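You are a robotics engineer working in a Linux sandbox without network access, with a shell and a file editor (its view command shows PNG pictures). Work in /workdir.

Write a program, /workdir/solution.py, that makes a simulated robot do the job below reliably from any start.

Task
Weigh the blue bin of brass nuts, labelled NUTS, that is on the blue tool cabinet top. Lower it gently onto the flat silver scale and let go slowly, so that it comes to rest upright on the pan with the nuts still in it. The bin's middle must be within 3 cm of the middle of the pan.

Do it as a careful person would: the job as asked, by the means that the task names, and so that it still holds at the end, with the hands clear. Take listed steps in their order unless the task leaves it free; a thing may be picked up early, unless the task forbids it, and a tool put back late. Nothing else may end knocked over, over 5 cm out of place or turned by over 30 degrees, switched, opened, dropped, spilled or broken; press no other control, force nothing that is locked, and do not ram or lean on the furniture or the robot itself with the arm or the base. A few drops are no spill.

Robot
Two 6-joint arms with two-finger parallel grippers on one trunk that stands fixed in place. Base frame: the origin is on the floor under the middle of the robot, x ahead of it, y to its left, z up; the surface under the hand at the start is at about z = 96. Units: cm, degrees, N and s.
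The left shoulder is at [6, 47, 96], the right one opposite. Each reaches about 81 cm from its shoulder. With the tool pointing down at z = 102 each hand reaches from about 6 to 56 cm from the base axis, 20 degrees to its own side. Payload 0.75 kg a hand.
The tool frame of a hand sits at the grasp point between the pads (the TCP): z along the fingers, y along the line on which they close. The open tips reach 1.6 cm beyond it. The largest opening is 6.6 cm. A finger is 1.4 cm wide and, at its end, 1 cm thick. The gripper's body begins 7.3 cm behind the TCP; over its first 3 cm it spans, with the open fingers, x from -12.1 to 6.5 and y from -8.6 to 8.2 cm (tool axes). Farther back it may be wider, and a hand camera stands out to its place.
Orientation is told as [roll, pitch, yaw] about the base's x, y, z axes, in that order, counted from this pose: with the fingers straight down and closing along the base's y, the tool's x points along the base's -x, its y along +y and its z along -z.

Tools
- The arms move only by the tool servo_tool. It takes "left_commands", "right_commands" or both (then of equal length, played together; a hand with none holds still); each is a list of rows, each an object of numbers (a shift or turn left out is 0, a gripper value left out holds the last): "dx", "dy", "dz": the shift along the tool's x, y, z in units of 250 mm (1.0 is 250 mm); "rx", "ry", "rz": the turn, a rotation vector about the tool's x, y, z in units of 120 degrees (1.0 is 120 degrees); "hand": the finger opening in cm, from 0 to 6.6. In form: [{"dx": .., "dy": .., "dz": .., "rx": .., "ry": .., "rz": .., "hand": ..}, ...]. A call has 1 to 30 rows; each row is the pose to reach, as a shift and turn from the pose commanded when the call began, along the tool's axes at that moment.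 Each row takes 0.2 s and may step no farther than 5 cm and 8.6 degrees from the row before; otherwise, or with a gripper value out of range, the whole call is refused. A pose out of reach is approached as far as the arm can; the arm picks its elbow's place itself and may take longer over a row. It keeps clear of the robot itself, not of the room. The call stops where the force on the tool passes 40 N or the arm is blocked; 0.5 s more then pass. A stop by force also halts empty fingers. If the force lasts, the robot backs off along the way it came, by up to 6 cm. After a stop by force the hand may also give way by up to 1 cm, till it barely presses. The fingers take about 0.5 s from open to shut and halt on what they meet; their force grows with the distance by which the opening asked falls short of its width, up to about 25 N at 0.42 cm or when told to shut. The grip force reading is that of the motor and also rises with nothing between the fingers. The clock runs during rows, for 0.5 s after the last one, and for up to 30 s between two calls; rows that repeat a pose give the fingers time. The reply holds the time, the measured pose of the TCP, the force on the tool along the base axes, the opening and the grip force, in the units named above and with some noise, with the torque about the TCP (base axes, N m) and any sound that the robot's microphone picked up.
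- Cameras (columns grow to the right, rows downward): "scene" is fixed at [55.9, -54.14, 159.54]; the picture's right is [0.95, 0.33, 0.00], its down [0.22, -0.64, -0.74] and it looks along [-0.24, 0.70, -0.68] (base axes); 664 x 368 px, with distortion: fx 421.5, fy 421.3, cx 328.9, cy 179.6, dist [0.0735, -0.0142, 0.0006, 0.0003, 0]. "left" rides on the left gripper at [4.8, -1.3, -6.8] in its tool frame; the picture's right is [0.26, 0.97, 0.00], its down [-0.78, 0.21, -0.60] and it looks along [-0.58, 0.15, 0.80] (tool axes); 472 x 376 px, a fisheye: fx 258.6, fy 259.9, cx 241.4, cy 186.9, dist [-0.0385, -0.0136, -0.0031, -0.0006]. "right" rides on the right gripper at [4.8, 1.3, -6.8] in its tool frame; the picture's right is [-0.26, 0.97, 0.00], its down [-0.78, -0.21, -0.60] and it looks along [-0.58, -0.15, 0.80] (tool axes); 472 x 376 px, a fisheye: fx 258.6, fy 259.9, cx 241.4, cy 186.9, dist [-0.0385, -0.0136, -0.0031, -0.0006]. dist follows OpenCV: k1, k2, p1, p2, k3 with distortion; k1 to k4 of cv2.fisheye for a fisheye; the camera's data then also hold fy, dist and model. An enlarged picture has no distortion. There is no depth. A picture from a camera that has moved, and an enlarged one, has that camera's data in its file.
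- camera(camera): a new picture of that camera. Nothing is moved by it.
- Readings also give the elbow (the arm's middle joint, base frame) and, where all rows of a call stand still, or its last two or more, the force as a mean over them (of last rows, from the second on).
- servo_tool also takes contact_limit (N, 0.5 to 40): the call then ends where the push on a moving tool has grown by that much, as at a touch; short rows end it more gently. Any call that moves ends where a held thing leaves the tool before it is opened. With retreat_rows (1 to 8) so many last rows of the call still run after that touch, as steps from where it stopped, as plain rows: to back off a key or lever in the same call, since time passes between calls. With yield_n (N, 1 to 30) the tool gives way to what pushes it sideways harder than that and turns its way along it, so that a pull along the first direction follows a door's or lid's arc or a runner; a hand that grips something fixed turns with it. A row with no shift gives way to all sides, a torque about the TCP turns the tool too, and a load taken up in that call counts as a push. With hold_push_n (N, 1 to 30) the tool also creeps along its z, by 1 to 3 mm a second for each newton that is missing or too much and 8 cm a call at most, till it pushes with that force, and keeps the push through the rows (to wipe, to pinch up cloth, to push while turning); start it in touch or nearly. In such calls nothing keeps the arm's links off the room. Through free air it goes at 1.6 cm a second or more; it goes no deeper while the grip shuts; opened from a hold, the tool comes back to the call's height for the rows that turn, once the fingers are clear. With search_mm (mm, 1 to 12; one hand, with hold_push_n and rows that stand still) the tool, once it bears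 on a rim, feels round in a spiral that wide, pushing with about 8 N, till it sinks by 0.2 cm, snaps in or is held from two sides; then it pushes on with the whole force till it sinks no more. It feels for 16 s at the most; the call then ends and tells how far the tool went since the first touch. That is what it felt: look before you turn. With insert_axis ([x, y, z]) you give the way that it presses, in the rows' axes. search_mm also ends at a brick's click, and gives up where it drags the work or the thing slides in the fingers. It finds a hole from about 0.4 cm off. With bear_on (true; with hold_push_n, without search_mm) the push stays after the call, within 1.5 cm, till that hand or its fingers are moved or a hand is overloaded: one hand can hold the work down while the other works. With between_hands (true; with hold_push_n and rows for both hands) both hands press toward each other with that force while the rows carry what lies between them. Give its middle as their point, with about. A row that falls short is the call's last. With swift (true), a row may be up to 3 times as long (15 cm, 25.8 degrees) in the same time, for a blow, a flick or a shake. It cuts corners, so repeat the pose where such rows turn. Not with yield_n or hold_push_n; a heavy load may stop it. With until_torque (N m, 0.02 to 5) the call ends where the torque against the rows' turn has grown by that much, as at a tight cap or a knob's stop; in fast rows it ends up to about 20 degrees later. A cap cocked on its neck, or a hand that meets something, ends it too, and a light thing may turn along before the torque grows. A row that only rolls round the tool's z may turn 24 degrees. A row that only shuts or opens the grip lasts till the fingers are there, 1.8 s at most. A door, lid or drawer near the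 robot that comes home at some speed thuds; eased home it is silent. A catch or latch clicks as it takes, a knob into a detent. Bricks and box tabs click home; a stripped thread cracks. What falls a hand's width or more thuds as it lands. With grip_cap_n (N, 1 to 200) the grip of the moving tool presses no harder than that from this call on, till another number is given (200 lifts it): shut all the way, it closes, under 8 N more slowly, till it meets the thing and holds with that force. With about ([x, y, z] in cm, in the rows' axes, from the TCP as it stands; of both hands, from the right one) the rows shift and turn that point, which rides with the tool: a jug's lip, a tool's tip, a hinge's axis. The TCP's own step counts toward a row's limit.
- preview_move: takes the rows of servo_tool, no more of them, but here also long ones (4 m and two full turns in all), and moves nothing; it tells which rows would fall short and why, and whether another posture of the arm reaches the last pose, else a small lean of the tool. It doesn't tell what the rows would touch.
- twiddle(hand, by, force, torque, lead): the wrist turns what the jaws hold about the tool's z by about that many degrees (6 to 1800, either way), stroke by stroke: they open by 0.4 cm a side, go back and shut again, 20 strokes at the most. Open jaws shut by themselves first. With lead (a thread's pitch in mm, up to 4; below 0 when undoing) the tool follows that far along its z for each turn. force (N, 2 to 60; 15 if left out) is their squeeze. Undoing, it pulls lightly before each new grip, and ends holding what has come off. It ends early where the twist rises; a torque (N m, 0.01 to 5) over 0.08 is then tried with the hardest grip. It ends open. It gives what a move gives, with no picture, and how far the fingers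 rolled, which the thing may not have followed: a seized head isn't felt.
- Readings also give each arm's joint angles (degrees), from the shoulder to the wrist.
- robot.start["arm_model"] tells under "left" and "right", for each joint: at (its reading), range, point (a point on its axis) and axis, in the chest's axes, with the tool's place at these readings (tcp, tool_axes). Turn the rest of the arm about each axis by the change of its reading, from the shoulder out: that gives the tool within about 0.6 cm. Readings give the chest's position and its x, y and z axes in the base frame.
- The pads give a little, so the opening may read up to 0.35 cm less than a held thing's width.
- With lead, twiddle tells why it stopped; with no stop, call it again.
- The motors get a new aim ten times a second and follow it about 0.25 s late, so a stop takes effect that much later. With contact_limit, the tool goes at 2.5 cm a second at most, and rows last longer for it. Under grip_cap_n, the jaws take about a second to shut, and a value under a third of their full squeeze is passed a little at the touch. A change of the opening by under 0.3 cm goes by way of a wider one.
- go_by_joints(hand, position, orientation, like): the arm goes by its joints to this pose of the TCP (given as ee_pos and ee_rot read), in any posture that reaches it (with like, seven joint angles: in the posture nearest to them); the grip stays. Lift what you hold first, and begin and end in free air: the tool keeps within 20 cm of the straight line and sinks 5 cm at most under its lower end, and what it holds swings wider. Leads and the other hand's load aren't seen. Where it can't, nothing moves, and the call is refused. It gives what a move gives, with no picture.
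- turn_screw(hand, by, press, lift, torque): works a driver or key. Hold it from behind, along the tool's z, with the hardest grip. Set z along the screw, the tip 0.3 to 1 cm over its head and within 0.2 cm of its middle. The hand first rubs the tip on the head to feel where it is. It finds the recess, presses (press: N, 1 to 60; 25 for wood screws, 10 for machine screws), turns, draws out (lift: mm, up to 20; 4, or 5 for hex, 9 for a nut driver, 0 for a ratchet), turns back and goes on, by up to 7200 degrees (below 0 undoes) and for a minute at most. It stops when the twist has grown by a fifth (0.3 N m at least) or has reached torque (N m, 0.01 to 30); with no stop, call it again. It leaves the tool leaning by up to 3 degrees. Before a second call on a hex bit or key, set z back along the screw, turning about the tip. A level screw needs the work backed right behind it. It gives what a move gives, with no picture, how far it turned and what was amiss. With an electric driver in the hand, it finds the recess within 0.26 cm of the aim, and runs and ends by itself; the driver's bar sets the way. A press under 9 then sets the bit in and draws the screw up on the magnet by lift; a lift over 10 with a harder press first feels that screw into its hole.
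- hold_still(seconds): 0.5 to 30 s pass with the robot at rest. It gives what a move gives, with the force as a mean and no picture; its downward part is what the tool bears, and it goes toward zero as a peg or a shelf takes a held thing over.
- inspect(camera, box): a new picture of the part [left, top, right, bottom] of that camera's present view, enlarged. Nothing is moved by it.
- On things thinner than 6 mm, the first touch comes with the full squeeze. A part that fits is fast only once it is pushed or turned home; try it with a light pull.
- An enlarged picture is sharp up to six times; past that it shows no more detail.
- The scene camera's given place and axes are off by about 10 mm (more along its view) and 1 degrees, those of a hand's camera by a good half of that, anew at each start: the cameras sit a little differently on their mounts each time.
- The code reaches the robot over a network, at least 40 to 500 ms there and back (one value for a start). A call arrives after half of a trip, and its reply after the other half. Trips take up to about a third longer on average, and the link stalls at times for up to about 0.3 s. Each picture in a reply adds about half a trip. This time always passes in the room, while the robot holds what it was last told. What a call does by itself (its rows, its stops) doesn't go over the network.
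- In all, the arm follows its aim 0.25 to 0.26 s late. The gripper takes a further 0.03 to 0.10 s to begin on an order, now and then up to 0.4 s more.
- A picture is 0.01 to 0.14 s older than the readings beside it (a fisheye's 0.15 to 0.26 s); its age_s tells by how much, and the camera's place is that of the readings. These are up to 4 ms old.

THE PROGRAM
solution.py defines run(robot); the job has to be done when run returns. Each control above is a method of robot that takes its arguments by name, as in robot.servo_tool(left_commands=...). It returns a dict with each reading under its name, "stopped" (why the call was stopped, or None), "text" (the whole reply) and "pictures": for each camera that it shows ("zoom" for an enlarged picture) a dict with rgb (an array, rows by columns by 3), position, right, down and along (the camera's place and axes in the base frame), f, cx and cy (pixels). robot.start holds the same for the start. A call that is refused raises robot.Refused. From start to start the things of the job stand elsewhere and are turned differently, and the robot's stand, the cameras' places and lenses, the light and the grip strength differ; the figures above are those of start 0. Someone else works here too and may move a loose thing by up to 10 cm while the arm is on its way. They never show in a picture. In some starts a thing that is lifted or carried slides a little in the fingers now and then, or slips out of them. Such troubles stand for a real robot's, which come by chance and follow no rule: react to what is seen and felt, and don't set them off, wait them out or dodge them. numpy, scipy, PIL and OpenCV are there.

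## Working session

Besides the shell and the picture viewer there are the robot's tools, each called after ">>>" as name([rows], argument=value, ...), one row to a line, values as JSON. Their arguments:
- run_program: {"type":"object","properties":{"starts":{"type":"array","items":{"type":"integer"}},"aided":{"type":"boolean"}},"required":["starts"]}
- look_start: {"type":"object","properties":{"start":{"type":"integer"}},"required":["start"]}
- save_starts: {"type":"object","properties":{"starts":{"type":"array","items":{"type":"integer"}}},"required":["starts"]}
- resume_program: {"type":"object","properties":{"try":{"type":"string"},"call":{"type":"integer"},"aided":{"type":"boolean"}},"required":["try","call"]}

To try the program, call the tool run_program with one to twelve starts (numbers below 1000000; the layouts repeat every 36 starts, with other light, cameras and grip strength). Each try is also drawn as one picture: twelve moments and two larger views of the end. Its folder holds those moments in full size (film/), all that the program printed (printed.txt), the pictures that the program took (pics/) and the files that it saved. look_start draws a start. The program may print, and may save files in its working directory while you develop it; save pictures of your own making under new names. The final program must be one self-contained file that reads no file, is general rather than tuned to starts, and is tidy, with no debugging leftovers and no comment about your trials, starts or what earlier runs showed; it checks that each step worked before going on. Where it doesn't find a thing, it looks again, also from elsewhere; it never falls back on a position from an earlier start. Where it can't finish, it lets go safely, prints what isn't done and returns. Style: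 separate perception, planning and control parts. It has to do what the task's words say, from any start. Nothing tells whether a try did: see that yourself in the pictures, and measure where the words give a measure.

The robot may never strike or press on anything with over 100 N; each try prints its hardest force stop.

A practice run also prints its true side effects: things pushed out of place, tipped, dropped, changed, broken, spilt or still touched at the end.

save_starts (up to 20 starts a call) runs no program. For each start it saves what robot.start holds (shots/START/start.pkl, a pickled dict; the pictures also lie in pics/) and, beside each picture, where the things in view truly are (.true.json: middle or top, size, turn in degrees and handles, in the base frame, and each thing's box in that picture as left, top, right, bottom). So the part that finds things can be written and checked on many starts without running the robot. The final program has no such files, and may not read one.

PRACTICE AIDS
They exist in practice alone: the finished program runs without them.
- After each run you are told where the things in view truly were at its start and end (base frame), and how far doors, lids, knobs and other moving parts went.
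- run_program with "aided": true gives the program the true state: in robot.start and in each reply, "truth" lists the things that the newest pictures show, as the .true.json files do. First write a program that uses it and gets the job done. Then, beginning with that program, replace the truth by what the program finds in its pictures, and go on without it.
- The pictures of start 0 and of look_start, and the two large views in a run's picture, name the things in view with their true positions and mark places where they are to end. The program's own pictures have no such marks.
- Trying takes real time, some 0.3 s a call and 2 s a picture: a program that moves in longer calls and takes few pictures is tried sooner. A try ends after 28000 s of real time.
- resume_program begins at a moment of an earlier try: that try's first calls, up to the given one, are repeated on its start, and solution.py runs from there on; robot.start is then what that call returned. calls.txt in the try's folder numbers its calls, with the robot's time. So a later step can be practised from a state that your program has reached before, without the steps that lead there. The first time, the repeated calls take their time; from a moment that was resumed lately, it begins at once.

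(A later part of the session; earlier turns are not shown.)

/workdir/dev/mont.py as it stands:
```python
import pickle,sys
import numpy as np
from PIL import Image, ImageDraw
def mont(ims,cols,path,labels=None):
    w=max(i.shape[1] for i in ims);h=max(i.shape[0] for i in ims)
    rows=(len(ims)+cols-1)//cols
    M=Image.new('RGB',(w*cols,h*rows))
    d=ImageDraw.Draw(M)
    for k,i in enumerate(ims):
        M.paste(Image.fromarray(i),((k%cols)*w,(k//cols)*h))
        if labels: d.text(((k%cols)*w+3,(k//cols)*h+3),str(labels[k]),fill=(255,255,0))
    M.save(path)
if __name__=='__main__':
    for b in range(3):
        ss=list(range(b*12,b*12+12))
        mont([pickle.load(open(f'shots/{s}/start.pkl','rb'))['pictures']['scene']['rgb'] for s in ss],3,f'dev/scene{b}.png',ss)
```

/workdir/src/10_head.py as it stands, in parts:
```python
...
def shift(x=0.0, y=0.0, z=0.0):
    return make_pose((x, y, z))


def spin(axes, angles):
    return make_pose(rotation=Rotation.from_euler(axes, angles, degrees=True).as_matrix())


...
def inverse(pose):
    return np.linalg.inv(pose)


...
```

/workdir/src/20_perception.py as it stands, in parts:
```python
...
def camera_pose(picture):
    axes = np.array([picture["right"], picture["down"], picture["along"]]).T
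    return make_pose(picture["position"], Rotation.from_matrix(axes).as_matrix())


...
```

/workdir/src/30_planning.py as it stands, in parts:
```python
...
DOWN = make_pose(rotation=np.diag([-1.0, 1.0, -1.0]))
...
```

```bash
cd /workdir; cat dev/wrap.py dev/lib.py dev/ov.py dev/t_surv.py dev/build.sh; ls runs dev; nproc
```

```text
# ---- development logging (not part of the final program)
import pickle, time, traceback
np.set_printoptions(suppress=True, linewidth=220, precision=2)
LOG, REC, T0 = [], [], time.time()
def _thing(r, name):
    for t in r.get('truth', []):
        if t['name'] == name: return t
def _fmt(p):
    return '%s %s' % (p[:3, 3].round(2), Rotation.from_matrix(p[:3, :3]).as_euler('xyz', degrees=True).round(1))
TRUTH = {}
def _truth():
    b, p = TRUTH.get('blue parts bin'), TRUTH.get('kitchen scale pan')
    return (b and (b['centre'], round(b['yaw'] + 90), b['tilt'], b['foot_top_z'][0])), (p and (p['top'], round(p['yaw'] + 90)))
_call = Link.call
def call(self, control, **kw):
    r = _call(self, control, **kw)
    for t in r.get('truth', []): TRUTH[t['name']] = t
    if control == 'servo_tool':
        k = list(kw)[0].split('_')[0]
        ex = [l for l in r['text'].split('\n') if not l.startswith(('left', 'right', 'chest', 'time'))]
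        LOG.append(f"  {r['time']} {k[0]} n{len(kw[k + '_commands'])} {r[k + '_ee_pos']} {r[k + '_ee_rot']} w {r[k + '_width']} {r[k + '_finger_force']} T {_truth()[0]} {ex or ''}")
    return r
Link.call = call
_vi = View.__init__
def vi(self, camera, picture):
    _vi(self, camera, picture); self.picture = picture
View.__init__ = vi
def _spy(name):
    f = getattr(Tracker, name)
    def g(self, views, *a):
        t = time.process_time(); ok = f(self, views, *a)
        REC.append(dict(kind=name, pics=[(v.camera, v.picture) for v in views], poses=[v.pose for v in views], args=a, ok=ok, truth=dict(TRUTH), bin=self.bin and self.bin.pose, scale=self.scale and self.scale.pose))
        line = f"#{len(REC) - 1} {name} ok={ok} {time.process_time() - t:.1f}s"
        if self.bin:
            rel = inverse(self.scale.pose) @ self.bin.pose
            line += f" bin {_fmt(self.bin.pose)} scale {self.scale.pose[:2, 3].round(2)} {yaw_of(self.scale.pose):.1f} sup {np.array([self.bin.support([v]) for v in views])} {np.array([self.scale.support([v]) for v in views])}"
            b, p = _truth()
            if b and p:
                tr = transform(inverse(level_pose(*p[0], p[1])), b[0])
                line += f" ERR {(transform(rel, [0, 0, 4.4]) - tr).round(2)} {yaw_of(rel) - b[1] + p[1]:.1f} {tilt_of(rel) - b[2]:.1f} pan {p}"
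        LOG.append(line)
        return ok
    setattr(Tracker, name, g)
_spy('survey'); _spy('follow')
def _mark(cls, name):
    f = getattr(cls, name)
    def g(self, *a, **k):
        LOG.append(f'== {name}' + (f' {a[1].side} tilt {tilt_of(a[1].grip @ DOWN):.0f} goal {_fmt(a[1].goal)}' if name == 'grasp' else ''))
        try: return f(self, *a, **k)
        except Setback as e:
            LOG.append(f'!! {name}: {e}'); raise
    setattr(cls, name, g)
for n in ('survey', 'grasp', 'convey', 'set_down', 'let_go'): _mark(Job, n)
for n in ('touch_down', 'release', 'withdraw', 'pinch'): _mark(Arm, n)
_run = run
def run(robot):
    for t in robot.start.get('truth', []): TRUTH[t['name']] = t
    try: _run(robot)
    finally:
        open('log.txt', 'w').write('\n'.join(LOG) + f'\nreal {time.time() - T0:.0f}s\n')
        pickle.dump(REC, open('rec.pkl', 'wb'))
import pickle,sys,time,glob,json
sys.path.insert(0,'/workdir/dev')
for _f in sorted(glob.glob('/workdir/src/*.py')): exec(compile(open(_f).read(),_f,'exec'))
np.set_printoptions(suppress=True,linewidth=200,precision=2)
from reach import lay
from mont import mont
def draw(pic,view,things,scale=1,window=.6):
    im=cv2.resize(pic['rgb'],None,fx=scale,fy=scale,interpolation=cv2.INTER_CUBIC)
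    for t in things:
        pts,out,found,_=t.shape.edges(view,t.pose,window)
        px,ins=view.lens.pixels(transform(inverse(view.pose),pts))
        for p,i,f in zip(px,ins,found):
            if i: cv2.circle(im,tuple(int(round(v*16)) for v in (p+.5)*scale-.5),20,(255,0,0) if not abs(f)<.3 else (0,255,0),-1,cv2.LINE_AA,4)
    return im
exec(open('/workdir/dev/lib.py').read())
R=pickle.load(open(f'runs/{sys.argv[1]}/rec.pkl','rb')); ims=[];lab=[]
for k in map(int,sys.argv[2:]):
    r=R[k]
    for (c,pic),P in zip(r['pics'],r['poses']):
        v=View(c,pic); v.pose=P
        T=[Thing(BIN,r['bin']),Thing(SCALE,r['scale'])] if r['bin'] is not None else []
        im=draw(pic,v,T,1.4 if c!='scene' else 1); ims.append(im[:400,:664]); lab.append(f'{k} {c}')
mont(ims,3,'dev/m.png',lab)
exec(open('/workdir/dev/lib.py').read())
def rep(s,B,S,views,t):
    b,pan=lay(s)
    rel=transform(inverse(S.pose),B.pose[:3,3])[:2]-(b-pan)[:2]
    print(s,(B.pose[:2,3]-b[:2]).round(1),round(yaw_of(B.pose),1),(S.pose[:2,3]-pan[:2]).round(1),round(yaw_of(S.pose),1),'rel',rel.round(2),'sup',np.array([B.support([v]) for v in views]),np.array([S.support([v]) for v in views]),'t %.1f'%(time.time()-t))
for s in (5,8,9,13,24,32):
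    d=pickle.load(open(f'runs/009_start{s}/data.pkl','rb')); t=time.time()
    views=[View('scene',d['scene_zoom']['pictures']['zoom'])]+[View(c,d[c]['pictures'][c]) for c in SIDES]
    T=Tracker(); rep(s,T.bin,T.scale,views,t) if T.survey(views) else print(s,"no")
for s in (2,3,4,5,9,11,16,32):
    st=pickle.load(open(f'shots/{s}/start.pkl','rb')); t=time.time()
    views=[View(c,st['pictures'][c]) for c in ('scene','left','right')]
    T=Tracker(); rep(s,T.bin,T.scale,views,t) if T.survey(views) else print(s,"no")
cd /workdir; if [ "$1" = final ]; then cat src/*.py > solution.py; else cat src/*.py dev/wrap.py > solution.py; fi; python3 -m pyflakes solution.py 2>/dev/null; wc -l solution.py
dev:
base.py
build.sh
col.py
collect.py
lib.py
m.png
m.py
mont.py
ov.py
reach.py
scene0.png
scene1.png
scene2.png
summ.py
t_cal.py
t_cal2.py
t_geo.py
t_plan.py
t_search.py
t_show.py
t_surv.py
wrap.py

runs:
003_start22
004_start22
005_start27
006_start27
007_start0
007_start1
007_start13
007_start2
007_start26
007_start4
007_start7
007_start9
008_start3
009_start13
009_start24
009_start32
009_start5
009_start8
009_start9
010_start0
010_start13
010_start9
2
```

```bash
cd /workdir; cut -c1-230 runs/010_start9/log.txt; python3 dev/ov.py 010_start0 0 1 2
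```

```text
== survey
#0 survey ok=False 3.9s
  8.1 r n17 [30.38, -18.73, 127.74] [0.0, -21.7, 50.1] w 6.59 0.1 T ([43.6, 4.9, 100.4], 0, 0, 96.0) 
  12.4 l n19 [21.07, 9.43, 122.07] [1.1, -29.5, -20.9] w 6.63 0.1 T ([43.6, 4.9, 100.4], 0, 0, 96.0) 
#1 survey ok=True 3.8s bin [43.4   5.77 96.  ] [-0.  0.  0.] scale [ 41.36 -30.12] -0.2 sup [1.   0.86 1.  ] [0.77 0.43 0.77] ERR [ 0.12 -0.1   0.01] 0.2 0.0 pan ([41.8, -31.1, 97.8], 0)
== survey
  19.1 r n9 [34.53, -35.63, 126.73] [0.9, -20.8, 70.4] w 6.59 0.0 T ([43.6, 4.9, 100.4], 0, 0, 96.0) 
  22.1 l n12 [18.09, 23.4, 134.49] [-0.1, -29.3, -55.9] w 6.63 0.2 T ([43.6, 4.9, 100.4], 0, 0, 96.0) 
#2 survey ok=True 3.3s bin [43.29  5.84 96.03] [-0.   0.5 -0.2] scale [ 41.36 -30.12] -0.2 sup [1.   0.83 1.  ] [0.74 0.68 0.57] ERR [ 0.04 -0.03  0.04] 0.0 0.5 pan ([41.8, -31.1, 97.8], 0)
== grasp right tilt 27 goal [ 41.76 -28.62  97.8 ] [  0.   -0.  -14.2]
  30.7 r n22 [31.7, 6.13, 109.63] [-1.1, -26.8, 90.2] w 6.59 0.2 T ([43.6, 4.9, 100.4], 0, 0, 96.0) 
#3 follow ok=True 0.7s bin [43.33  5.81 95.95] [ 0.4  0.2 -0. ] scale [ 41.36 -30.12] -0.2 sup [0.88 0.98] [0.53 0.23] ERR [ 0.07 -0.1  -0.05] 0.2 0.4 pan ([41.8, -31.1, 97.8], 0)
  34.3 r n11 [31.73, 5.97, 100.75] [1.2, -25.2, 89.3] w 6.59 0.0 T ([43.6, 4.9, 100.4], 0, 0, 96.0) 
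  35.7 r n4 [31.71, 5.93, 102.33] [0.0, -26.7, 89.8] w 6.59 0.0 T ([43.6, 4.9, 100.4], 0, 0, 96.0) 
#4 follow ok=True 0.6s bin [43.36  5.77 95.92] [0.4 0.1 0. ] scale [ 41.36 -30.12] -0.2 sup [0.74 0.97] [0.49 0.24] ERR [ 0.08 -0.13 -0.07] 0.2 0.4 pan ([41.8, -31.1, 97.8], 0)
== pinch
  45.9 r n20 [31.69, 5.82, 102.64] [-0.5, -27.1, 90.3] w 0.6 5.9 T ([43.1, 4.9, 100.4], 0, 0, 96.0) 
#5 follow ok=True 0.6s bin [42.81  5.81 96.01] [0.3 0.5 0.3] scale [ 41.36 -30.12] -0.2 sup [0.77 0.89] [0.5  0.24] ERR [ 0.06 -0.09  0.01] 0.5 0.6 pan ([41.8, -31.1, 97.8], 0)
== convey
  48.5 r n6 [31.71, 5.93, 105.68] [-3.8, -26.7, 91.0] w 0.28 33.3 T ([42.8, 4.7, 101.8], -1, 4, 96.5) 
#6 follow ok=True 0.6s bin [42.17  5.63 97.37] [-0.2  4.2 -0.9] scale [ 41.36 -30.12] -0.2 sup [0.88 0.88] [0.45 0.2 ] ERR [ 0.01 -0.04 -0.04] 0.3 0.2 pan ([41.8, -31.1, 97.8], 0)
  50.7 r n4 [32.22, 6.09, 108.17] [-8.6, -27.3, 93.7] w 0.28 33.0 T ([43.6, 4.9, 105.0], 0, 1, 100.5) 
  51.9 r n3 [32.28, 6.07, 107.08] [-8.5, -26.6, 93.6] w 0.28 33.0 T ([43.7, 4.8, 103.9], -1, 0, 99.5) 
#7 follow ok=True 0.4s bin [43.32  5.74 99.46] [-0.6  0.5 -0.9] scale [ 41.36 -30.12] -0.2 sup [0.85 0.84] [0.36 0.3 ] ERR [-0.02  0.01 -0.04] 0.3 0.8 pan ([41.8, -31.1, 97.8], 0)
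  53.9 r n4 [30.85, 6.23, 106.0] [-8.6, -25.6, 94.7] w 0.28 33.1 T ([42.3, 5.1, 102.8], 0, 1, 98.3) 
  55.0 r n3 [30.61, 6.04, 107.19] [-9.1, -27.0, 94.8] w 0.28 33.0 T ([42.0, 4.9, 104.1], 0, 0, 99.6) 
#8 follow ok=True 0.4s bin [41.72  5.98 99.73] [ 0.2  0.  -0.2] scale [ 41.36 -30.12] -0.2 sup [0.87 0.85] [0.27 0.24] ERR [0.04 0.09 0.03] -0.0 0.2 pan ([41.8, -31.1, 97.8], 0)
  58.2 r n10 [30.37, -0.59, 107.96] [-9.4, -27.4, 92.2] w 0.23 33.0 T ([41.7, -2.2, 104.8], -3, 1, 100.2) 
  59.6 r n3 [30.5, -0.64, 107.97] [-9.5, -27.5, 92.1] w 0.23 33.0 T ([41.9, -2.2, 104.8], -3, 1, 100.2) 
  60.8 r n2 [30.55, -0.67, 107.96] [-9.5, -27.5, 92.2] w 0.23 32.9 T ([41.9, -2.3, 104.8], -3, 1, 100.2) 
  61.8 r n2 [30.65, -0.51, 107.36] [-9.1, -27.1, 92.0] w 0.23 33.2 T ([42.0, -2.1, 104.2], -3, 1, 99.7) 
#9 follow ok=True 0.7s bin [41.7  -1.1  99.78] [ 0.4 -0.1 -3.4] scale [ 41.36 -30.12] -0.2 sup [0.86 0.83] [0.32 0.15] ERR [ 0.03 -0.01 -0.01] -0.2 -0.6 pan ([41.8, -31.1, 97.8], 0)
  65.2 r n10 [31.12, -6.27, 106.13] [-7.9, -25.2, 89.2] w 0.23 33.6 T ([42.3, -8.4, 102.8], -6, 2, 98.1) 
  66.4 r n3 [30.93, -6.84, 107.61] [-8.9, -27.0, 89.2] w 0.23 32.8 T ([42.2, -8.9, 104.4], -6, 1, 99.9) 
#10 follow ok=True 0.8s bin [41.82 -7.92 99.95] [ 0.3  0.5 -6.4] scale [ 41.36 -30.12] -0.2 sup [0.89 0.9 ] [0.32 0.11] ERR [ 0.02 -0.02 -0.05] -0.2 -0.4 pan ([41.8, -31.1, 97.8], 0)
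  70.0 r n10 [30.72, -13.48, 107.66] [-9.8, -27.0, 87.8] w 0.23 33.0 T ([41.9, -15.8, 104.6], -8, 1, 100.0) 
#11 follow ok=True 0.7s bin [ 41.59 -14.82 100.16] [ 0.5 -0.3 -8.5] scale [ 41.36 -30.12] -0.2 sup [0.84 0.74] [0.23 0.  ] ERR [ 0.05 -0.02 -0.04] -0.3 -0.4 pan ([41.8, -31.1, 97.8], 0)
  73.5 r n10 [31.04, -19.94, 107.72] [-9.6, -27.1, 84.7] w 0.23 32.9 T ([42.1, -22.7, 104.7], -11, 2, 100.0) 
#12 follow ok=True 0.6s bin [ 41.79 -21.72 100.18] [  1.3  -0.4 -11.3] scale [ 41.36 -30.12] -0.2 sup [0.74 0.68] [0.23 0.  ] ERR [ 0.06 -0.09 -0.11] -0.1 -0.6 pan ([41.8, -31.1, 97.8], 0)
  76.9 r n10 [31.39, -26.25, 107.65] [-9.0, -26.3, 81.5] w 0.23 33.6 T ([42.3, -29.4, 104.7], -14, 1, 100.0) 
#13 follow ok=True 0.6s bin [ 42.49 -29.45  99.71] [  0.6  -0.5 -13.2] scale [ 41.36 -30.12] -0.2 sup [0.69 0.56] [0.53 0.31] ERR [ 0.58 -1.06 -0.59] 1.0 -0.2 pan ([41.8, -31.1, 97.8], 0)
== set_down
  78.9 r n3 [30.63, -25.46, 107.56] [-7.6, -26.2, 80.0] w 0.23 33.2 T ([41.4, -28.8, 104.3], -15, 1, 99.7) 
  79.9 r n2 [30.76, -25.23, 107.42] [-7.2, -25.8, 79.5] w 0.23 33.1 T ([41.5, -28.6, 104.1], -15, 1, 99.5) 
#14 follow ok=True 0.5s bin [ 41.49 -28.69  99.1 ] [ -0.1   1.5 -14.9] scale [ 41.36 -30.12] -0.2 sup [0.7  0.58] [0.49 0.28] ERR [ 0.54 -1.09 -0.6 ] 0.3 0.5 pan ([41.8, -31.1, 97.8], 0)
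== touch_down
  82.2 r n5 [30.81, -25.07, 107.48] [-7.6, -26.1, 79.6] w 0.23 33.2 T ([41.6, -28.5, 104.2], -15, 1, 99.6) 
  83.7 r n5 [30.9, -25.08, 107.07] [-7.6, -26.1, 79.4] w 0.23 32.9 T ([41.6, -28.5, 103.8], -15, 1, 99.2) 
  85.3 r n5 [30.79, -25.12, 106.66] [-7.5, -25.9, 79.9] w 0.23 33.0 T ([41.5, -28.5, 103.4], -15, 1, 98.8) 
  86.8 r n5 [30.72, -25.21, 106.1] [-7.3, -25.7, 79.6] w 0.23 32.8 T ([41.5, -28.6, 102.8], -15, 1, 98.2) 
  88.4 r n5 [30.74, -25.21, 105.83] [-7.4, -25.8, 79.5] w 0.23 32.6 T ([41.5, -28.7, 102.5], -15, 1, 97.9) 
  90.0 r n5 [30.76, -25.2, 105.54] [-7.5, -25.8, 79.4] w 0.26 33.4 T ([41.5, -28.7, 102.3], -15, 1, 97.8) 
  91.5 r n5 [30.8, -25.19, 105.3] [-7.6, -26.1, 79.9] w 0.26 33.0 T ([41.6, -28.6, 102.2], -15, 0, 97.8) 
  93.1 r n5 [30.85, -25.13, 105.28] [-7.6, -26.6, 79.8] w 0.26 32.8 T ([41.7, -28.5, 102.2], -15, 0, 97.8) 
  94.7 r n5 [30.86, -25.1, 105.28] [-8.0, -27.0, 80.0] w 0.26 32.8 T ([41.7, -28.5, 102.2], -15, 0, 97.8) 
  96.2 r n5 [30.9, -25.04, 105.28] [-8.3, -27.3, 80.1] w 0.27 32.9 T ([41.7, -28.5, 102.2], -15, 0, 97.8) 
#15 follow ok=True 0.4s bin [ 41.49 -27.92  97.5 ] [  0.1   0.2 -15.5] scale [ 41.36 -30.12] -0.2 sup [0.72 0.59] [0.27 0.08] ERR [ 0.24 -0.41 -0.3 ] -0.3 0.2 pan ([41.8, -31.1, 97.8], 0)
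== release
  102.8 r n26 [30.72, -25.17, 104.05] [-7.4, -26.0, 80.1] w 6.59 0.2 T ([41.6, -28.5, 102.2], -15, 0, 97.8) 
== withdraw
  104.4 r n5 [30.79, -25.23, 105.69] [-6.9, -25.6, 80.1] w 6.59 0.1 T ([41.6, -28.5, 102.2], -15, 0, 97.8) 
  106.7 r n9 [30.83, -25.12, 111.04] [-7.2, -25.5, 79.6] w 6.59 0.0 T ([41.6, -28.5, 102.2], -15, 0, 97.8) 
== survey
  109.3 r n10 [34.04, -35.91, 127.7] [-0.3, -21.9, 71.1] w 6.59 0.0 T ([41.6, -28.5, 102.2], -15, 0, 97.8) 
#16 survey ok=False 2.2s bin [ 41.49 -27.92  97.5 ] [  0.1   0.2 -15.5] scale [ 41.36 -30.12] -0.2 sup [0.81 0.16 0.6 ] [0.3  0.11 0.08] ERR [ 0.34 -0.41 -0.3 ] -0.3 0.2 pan ([41.8, -31.1, 97.8], 0)
  114.8 l n12 [21.25, 9.53, 122.39] [0.7, -29.5, -21.2] w 6.63 0.0 T ([41.6, -28.5, 102.2], -15, 0, 97.8) 
  117.2 r n9 [30.57, -18.46, 127.51] [0.2, -21.2, 50.3] w 6.59 0.0 T ([41.6, -28.5, 102.2], -15, 0, 97.8) 
#17 survey ok=True 3.6s bin [ 41.68 -28.22  97.32] [ -0.   -0.1 -16. ] scale [ 41.36 -30.12] -0.2 sup [0.48 0.48 0.86] [0.26 0.   0.36] ERR [ 0.51 -0.69 -0.47] -0.8 0.1 pan ([41.8, -31.1, 97.8], 0)
real 302s
```

View /workdir/dev/m.png

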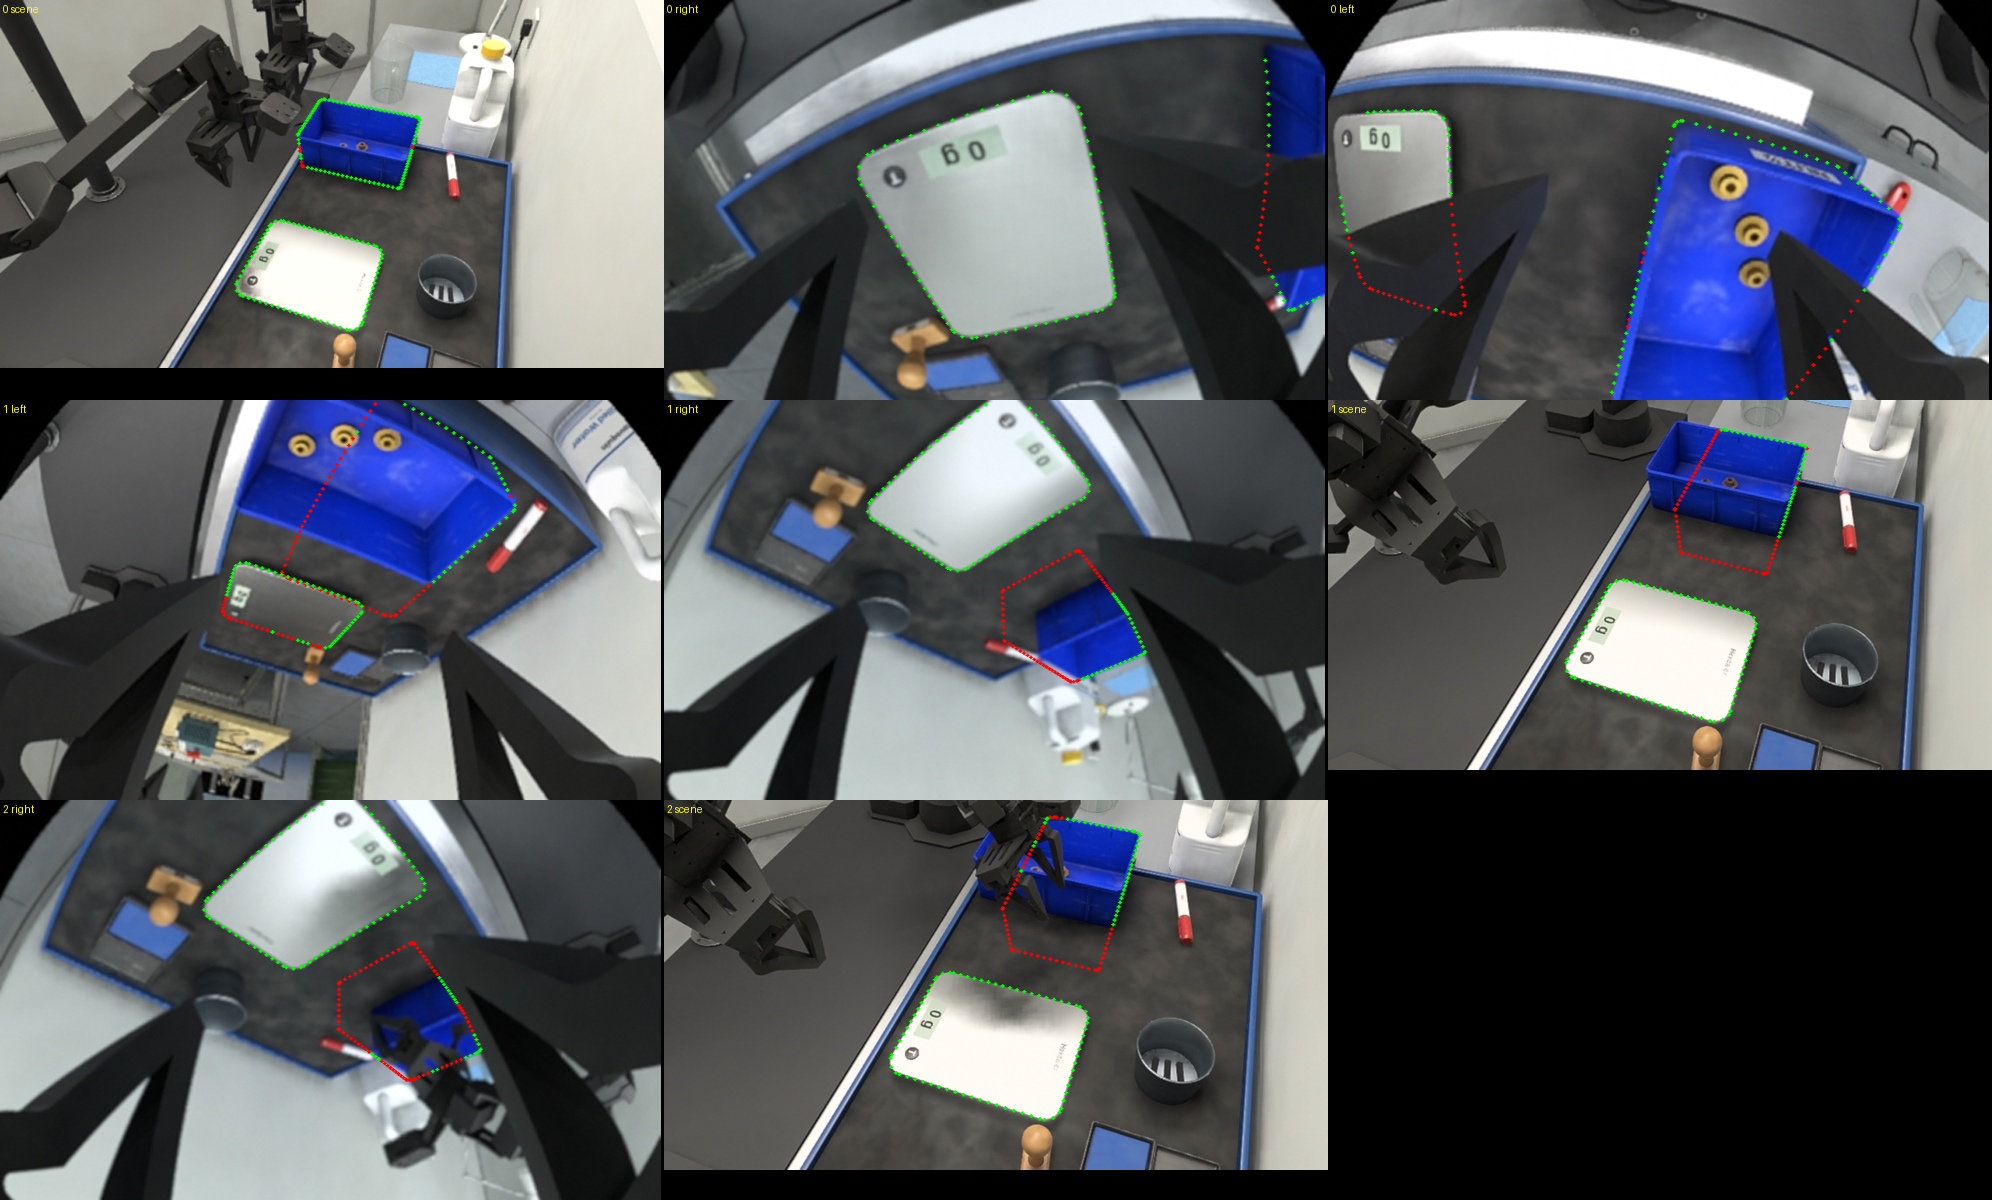

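```bash
cd /workdir; cat > dev/t_mask.py <<'E'
exec(open('/workdir/dev/lib.py').read())
acc={'left':[], 'right':[]}
for s in range(36):
    st=pickle.load(open(f'shots/{s}/start.pkl','rb'))
    for c in acc:
        p=st['pictures'][c]
        f=p['f']; fy=p['fy']
        # normalised picture: 260 px per unit, centre at 260,200
        M=np.array([[260/f,0,260-p['cx']*260/f],[0,260/fy,200-p['cy']*260/fy]])
        im=cv2.warpAffine(p['rgb'],M,(520,400),borderValue=(255,0,0))
        acc[c].append(im if c=='left' else im[:,::-1])
    if s<8:
        hand=shift(*st['left_ee_pos'])@spin('xyz',st['left_ee_rot'])@DOWN
        m=inverse(hand)@camera_pose(st['pictures']['left'])
        print(s,p['rgb'].shape,round(p['f']),round(p['cx']),round(p['cy']),m[:3,3].round(1),m[:3,2].round(2))
A=np.array(acc['left']+acc['right']).astype(float)
ims=[np.percentile(A,q,axis=0).clip(0,255) for q in (50,90)]+[(A.std(0)*3).clip(0,255)]
out=[]
for im in ims:
    im=cv2.resize((255*(im/255)**.6).astype(np.uint8),None,fx=1.25,fy=1.25)
    for u in np.arange(-1,1.01,.2):
        cv2.line(im,(int((260+260*u)*1.25),0),(int((260+260*u)*1.25),500),(0,255,0) if abs(u)>.01 else (255,255,0),1)
        cv2.line(im,(0,int((200+260*u)*1.25)),(650,int((200+260*u)*1.25)),(0,255,0) if abs(u)>.01 else (255,255,0),1)
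    out.append(im)
from PIL import Image
Image.fromarray(np.hstack(out)).save('dev/m.png')
E
python3 dev/t_mask.py; python3 - <<'E'
import json,glob
for f in glob.glob('/workdir/shots/0/pics/*scene*.true.json'):
    for t in json.load(open(f)) if isinstance(json.load(open(f)),list) else json.load(open(f))['things']:
        if any(k in t['name'] for k in ('stamp','scale','pad')): print(t)
E
```

```text
0 (376, 472, 3) 259 241 187 [ 4.8 -1.2 -6.8] [-0.58  0.15  0.8 ]
1 (376, 472, 3) 259 241 187 [ 4.7 -1.2 -6.8] [-0.58  0.15  0.8 ]
2 (376, 472, 3) 259 241 187 [ 4.8 -1.2 -6.8] [-0.58  0.15  0.8 ]
3 (376, 472, 3) 259 241 187 [ 4.8 -1.2 -6.8] [-0.58  0.15  0.8 ]
4 (376, 472, 3) 259 241 187 [ 4.8 -1.3 -6.8] [-0.58  0.15  0.8 ]
5 (376, 472, 3) 259 241 187 [ 4.7 -1.3 -6.8] [-0.58  0.15  0.8 ]
6 (376, 472, 3) 259 241 187 [ 4.8 -1.2 -6.8] [-0.58  0.15  0.8 ]
7 (376, 472, 3) 259 241 187 [ 4.8 -1.2 -6.8] [-0.58  0.15  0.8 ]
{'name': 'kitchen scale pan', 'top': [41.8, -14.4, 97.8], 'size': [14.6, 14.0], 'yaw': -90.0}
{'name': 'kitchen scale tare button', 'centre': [31.4, -19.9, 97.9], 'handles': [[31.4, -19.9, 98.1]], 'moves': 'slides', 'axis': [0.0, 0.0, -1.0], 'now': -0.0, 'shut_open': [0.0, 0.2], 'box': [247, 275, 257, 285]}
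{'name': 'kitchen scale', 'centre': [40.0, -14.4, 96.9], 'size': [17.0, 22.0, 1.8], 'yaw': -90.0, 'tilt': 0, 'foot_top_z': [96.0, 97.8], 'box': [236, 220, 383, 332]}
{'name': 'rubber stamp', 'centre': [50.0, -27.4, 99.9], 'size': [6.2, 3.2, 7.8], 'yaw': -80.0, 'tilt': 0, 'foot_top_z': [96.0, 103.8], 'handles': [[50.0, -27.4, 102.1]], 'box': [332, 334, 356, 370]}
{'name': 'ink pad', 'centre': [62.0, -26.4, 96.8], 'size': [11.0, 14.4, 1.6], 'yaw': -90.0, 'tilt': 0, 'foot_top_z': [96.0, 97.6], 'box': [375, 331, 483, 371]}
```

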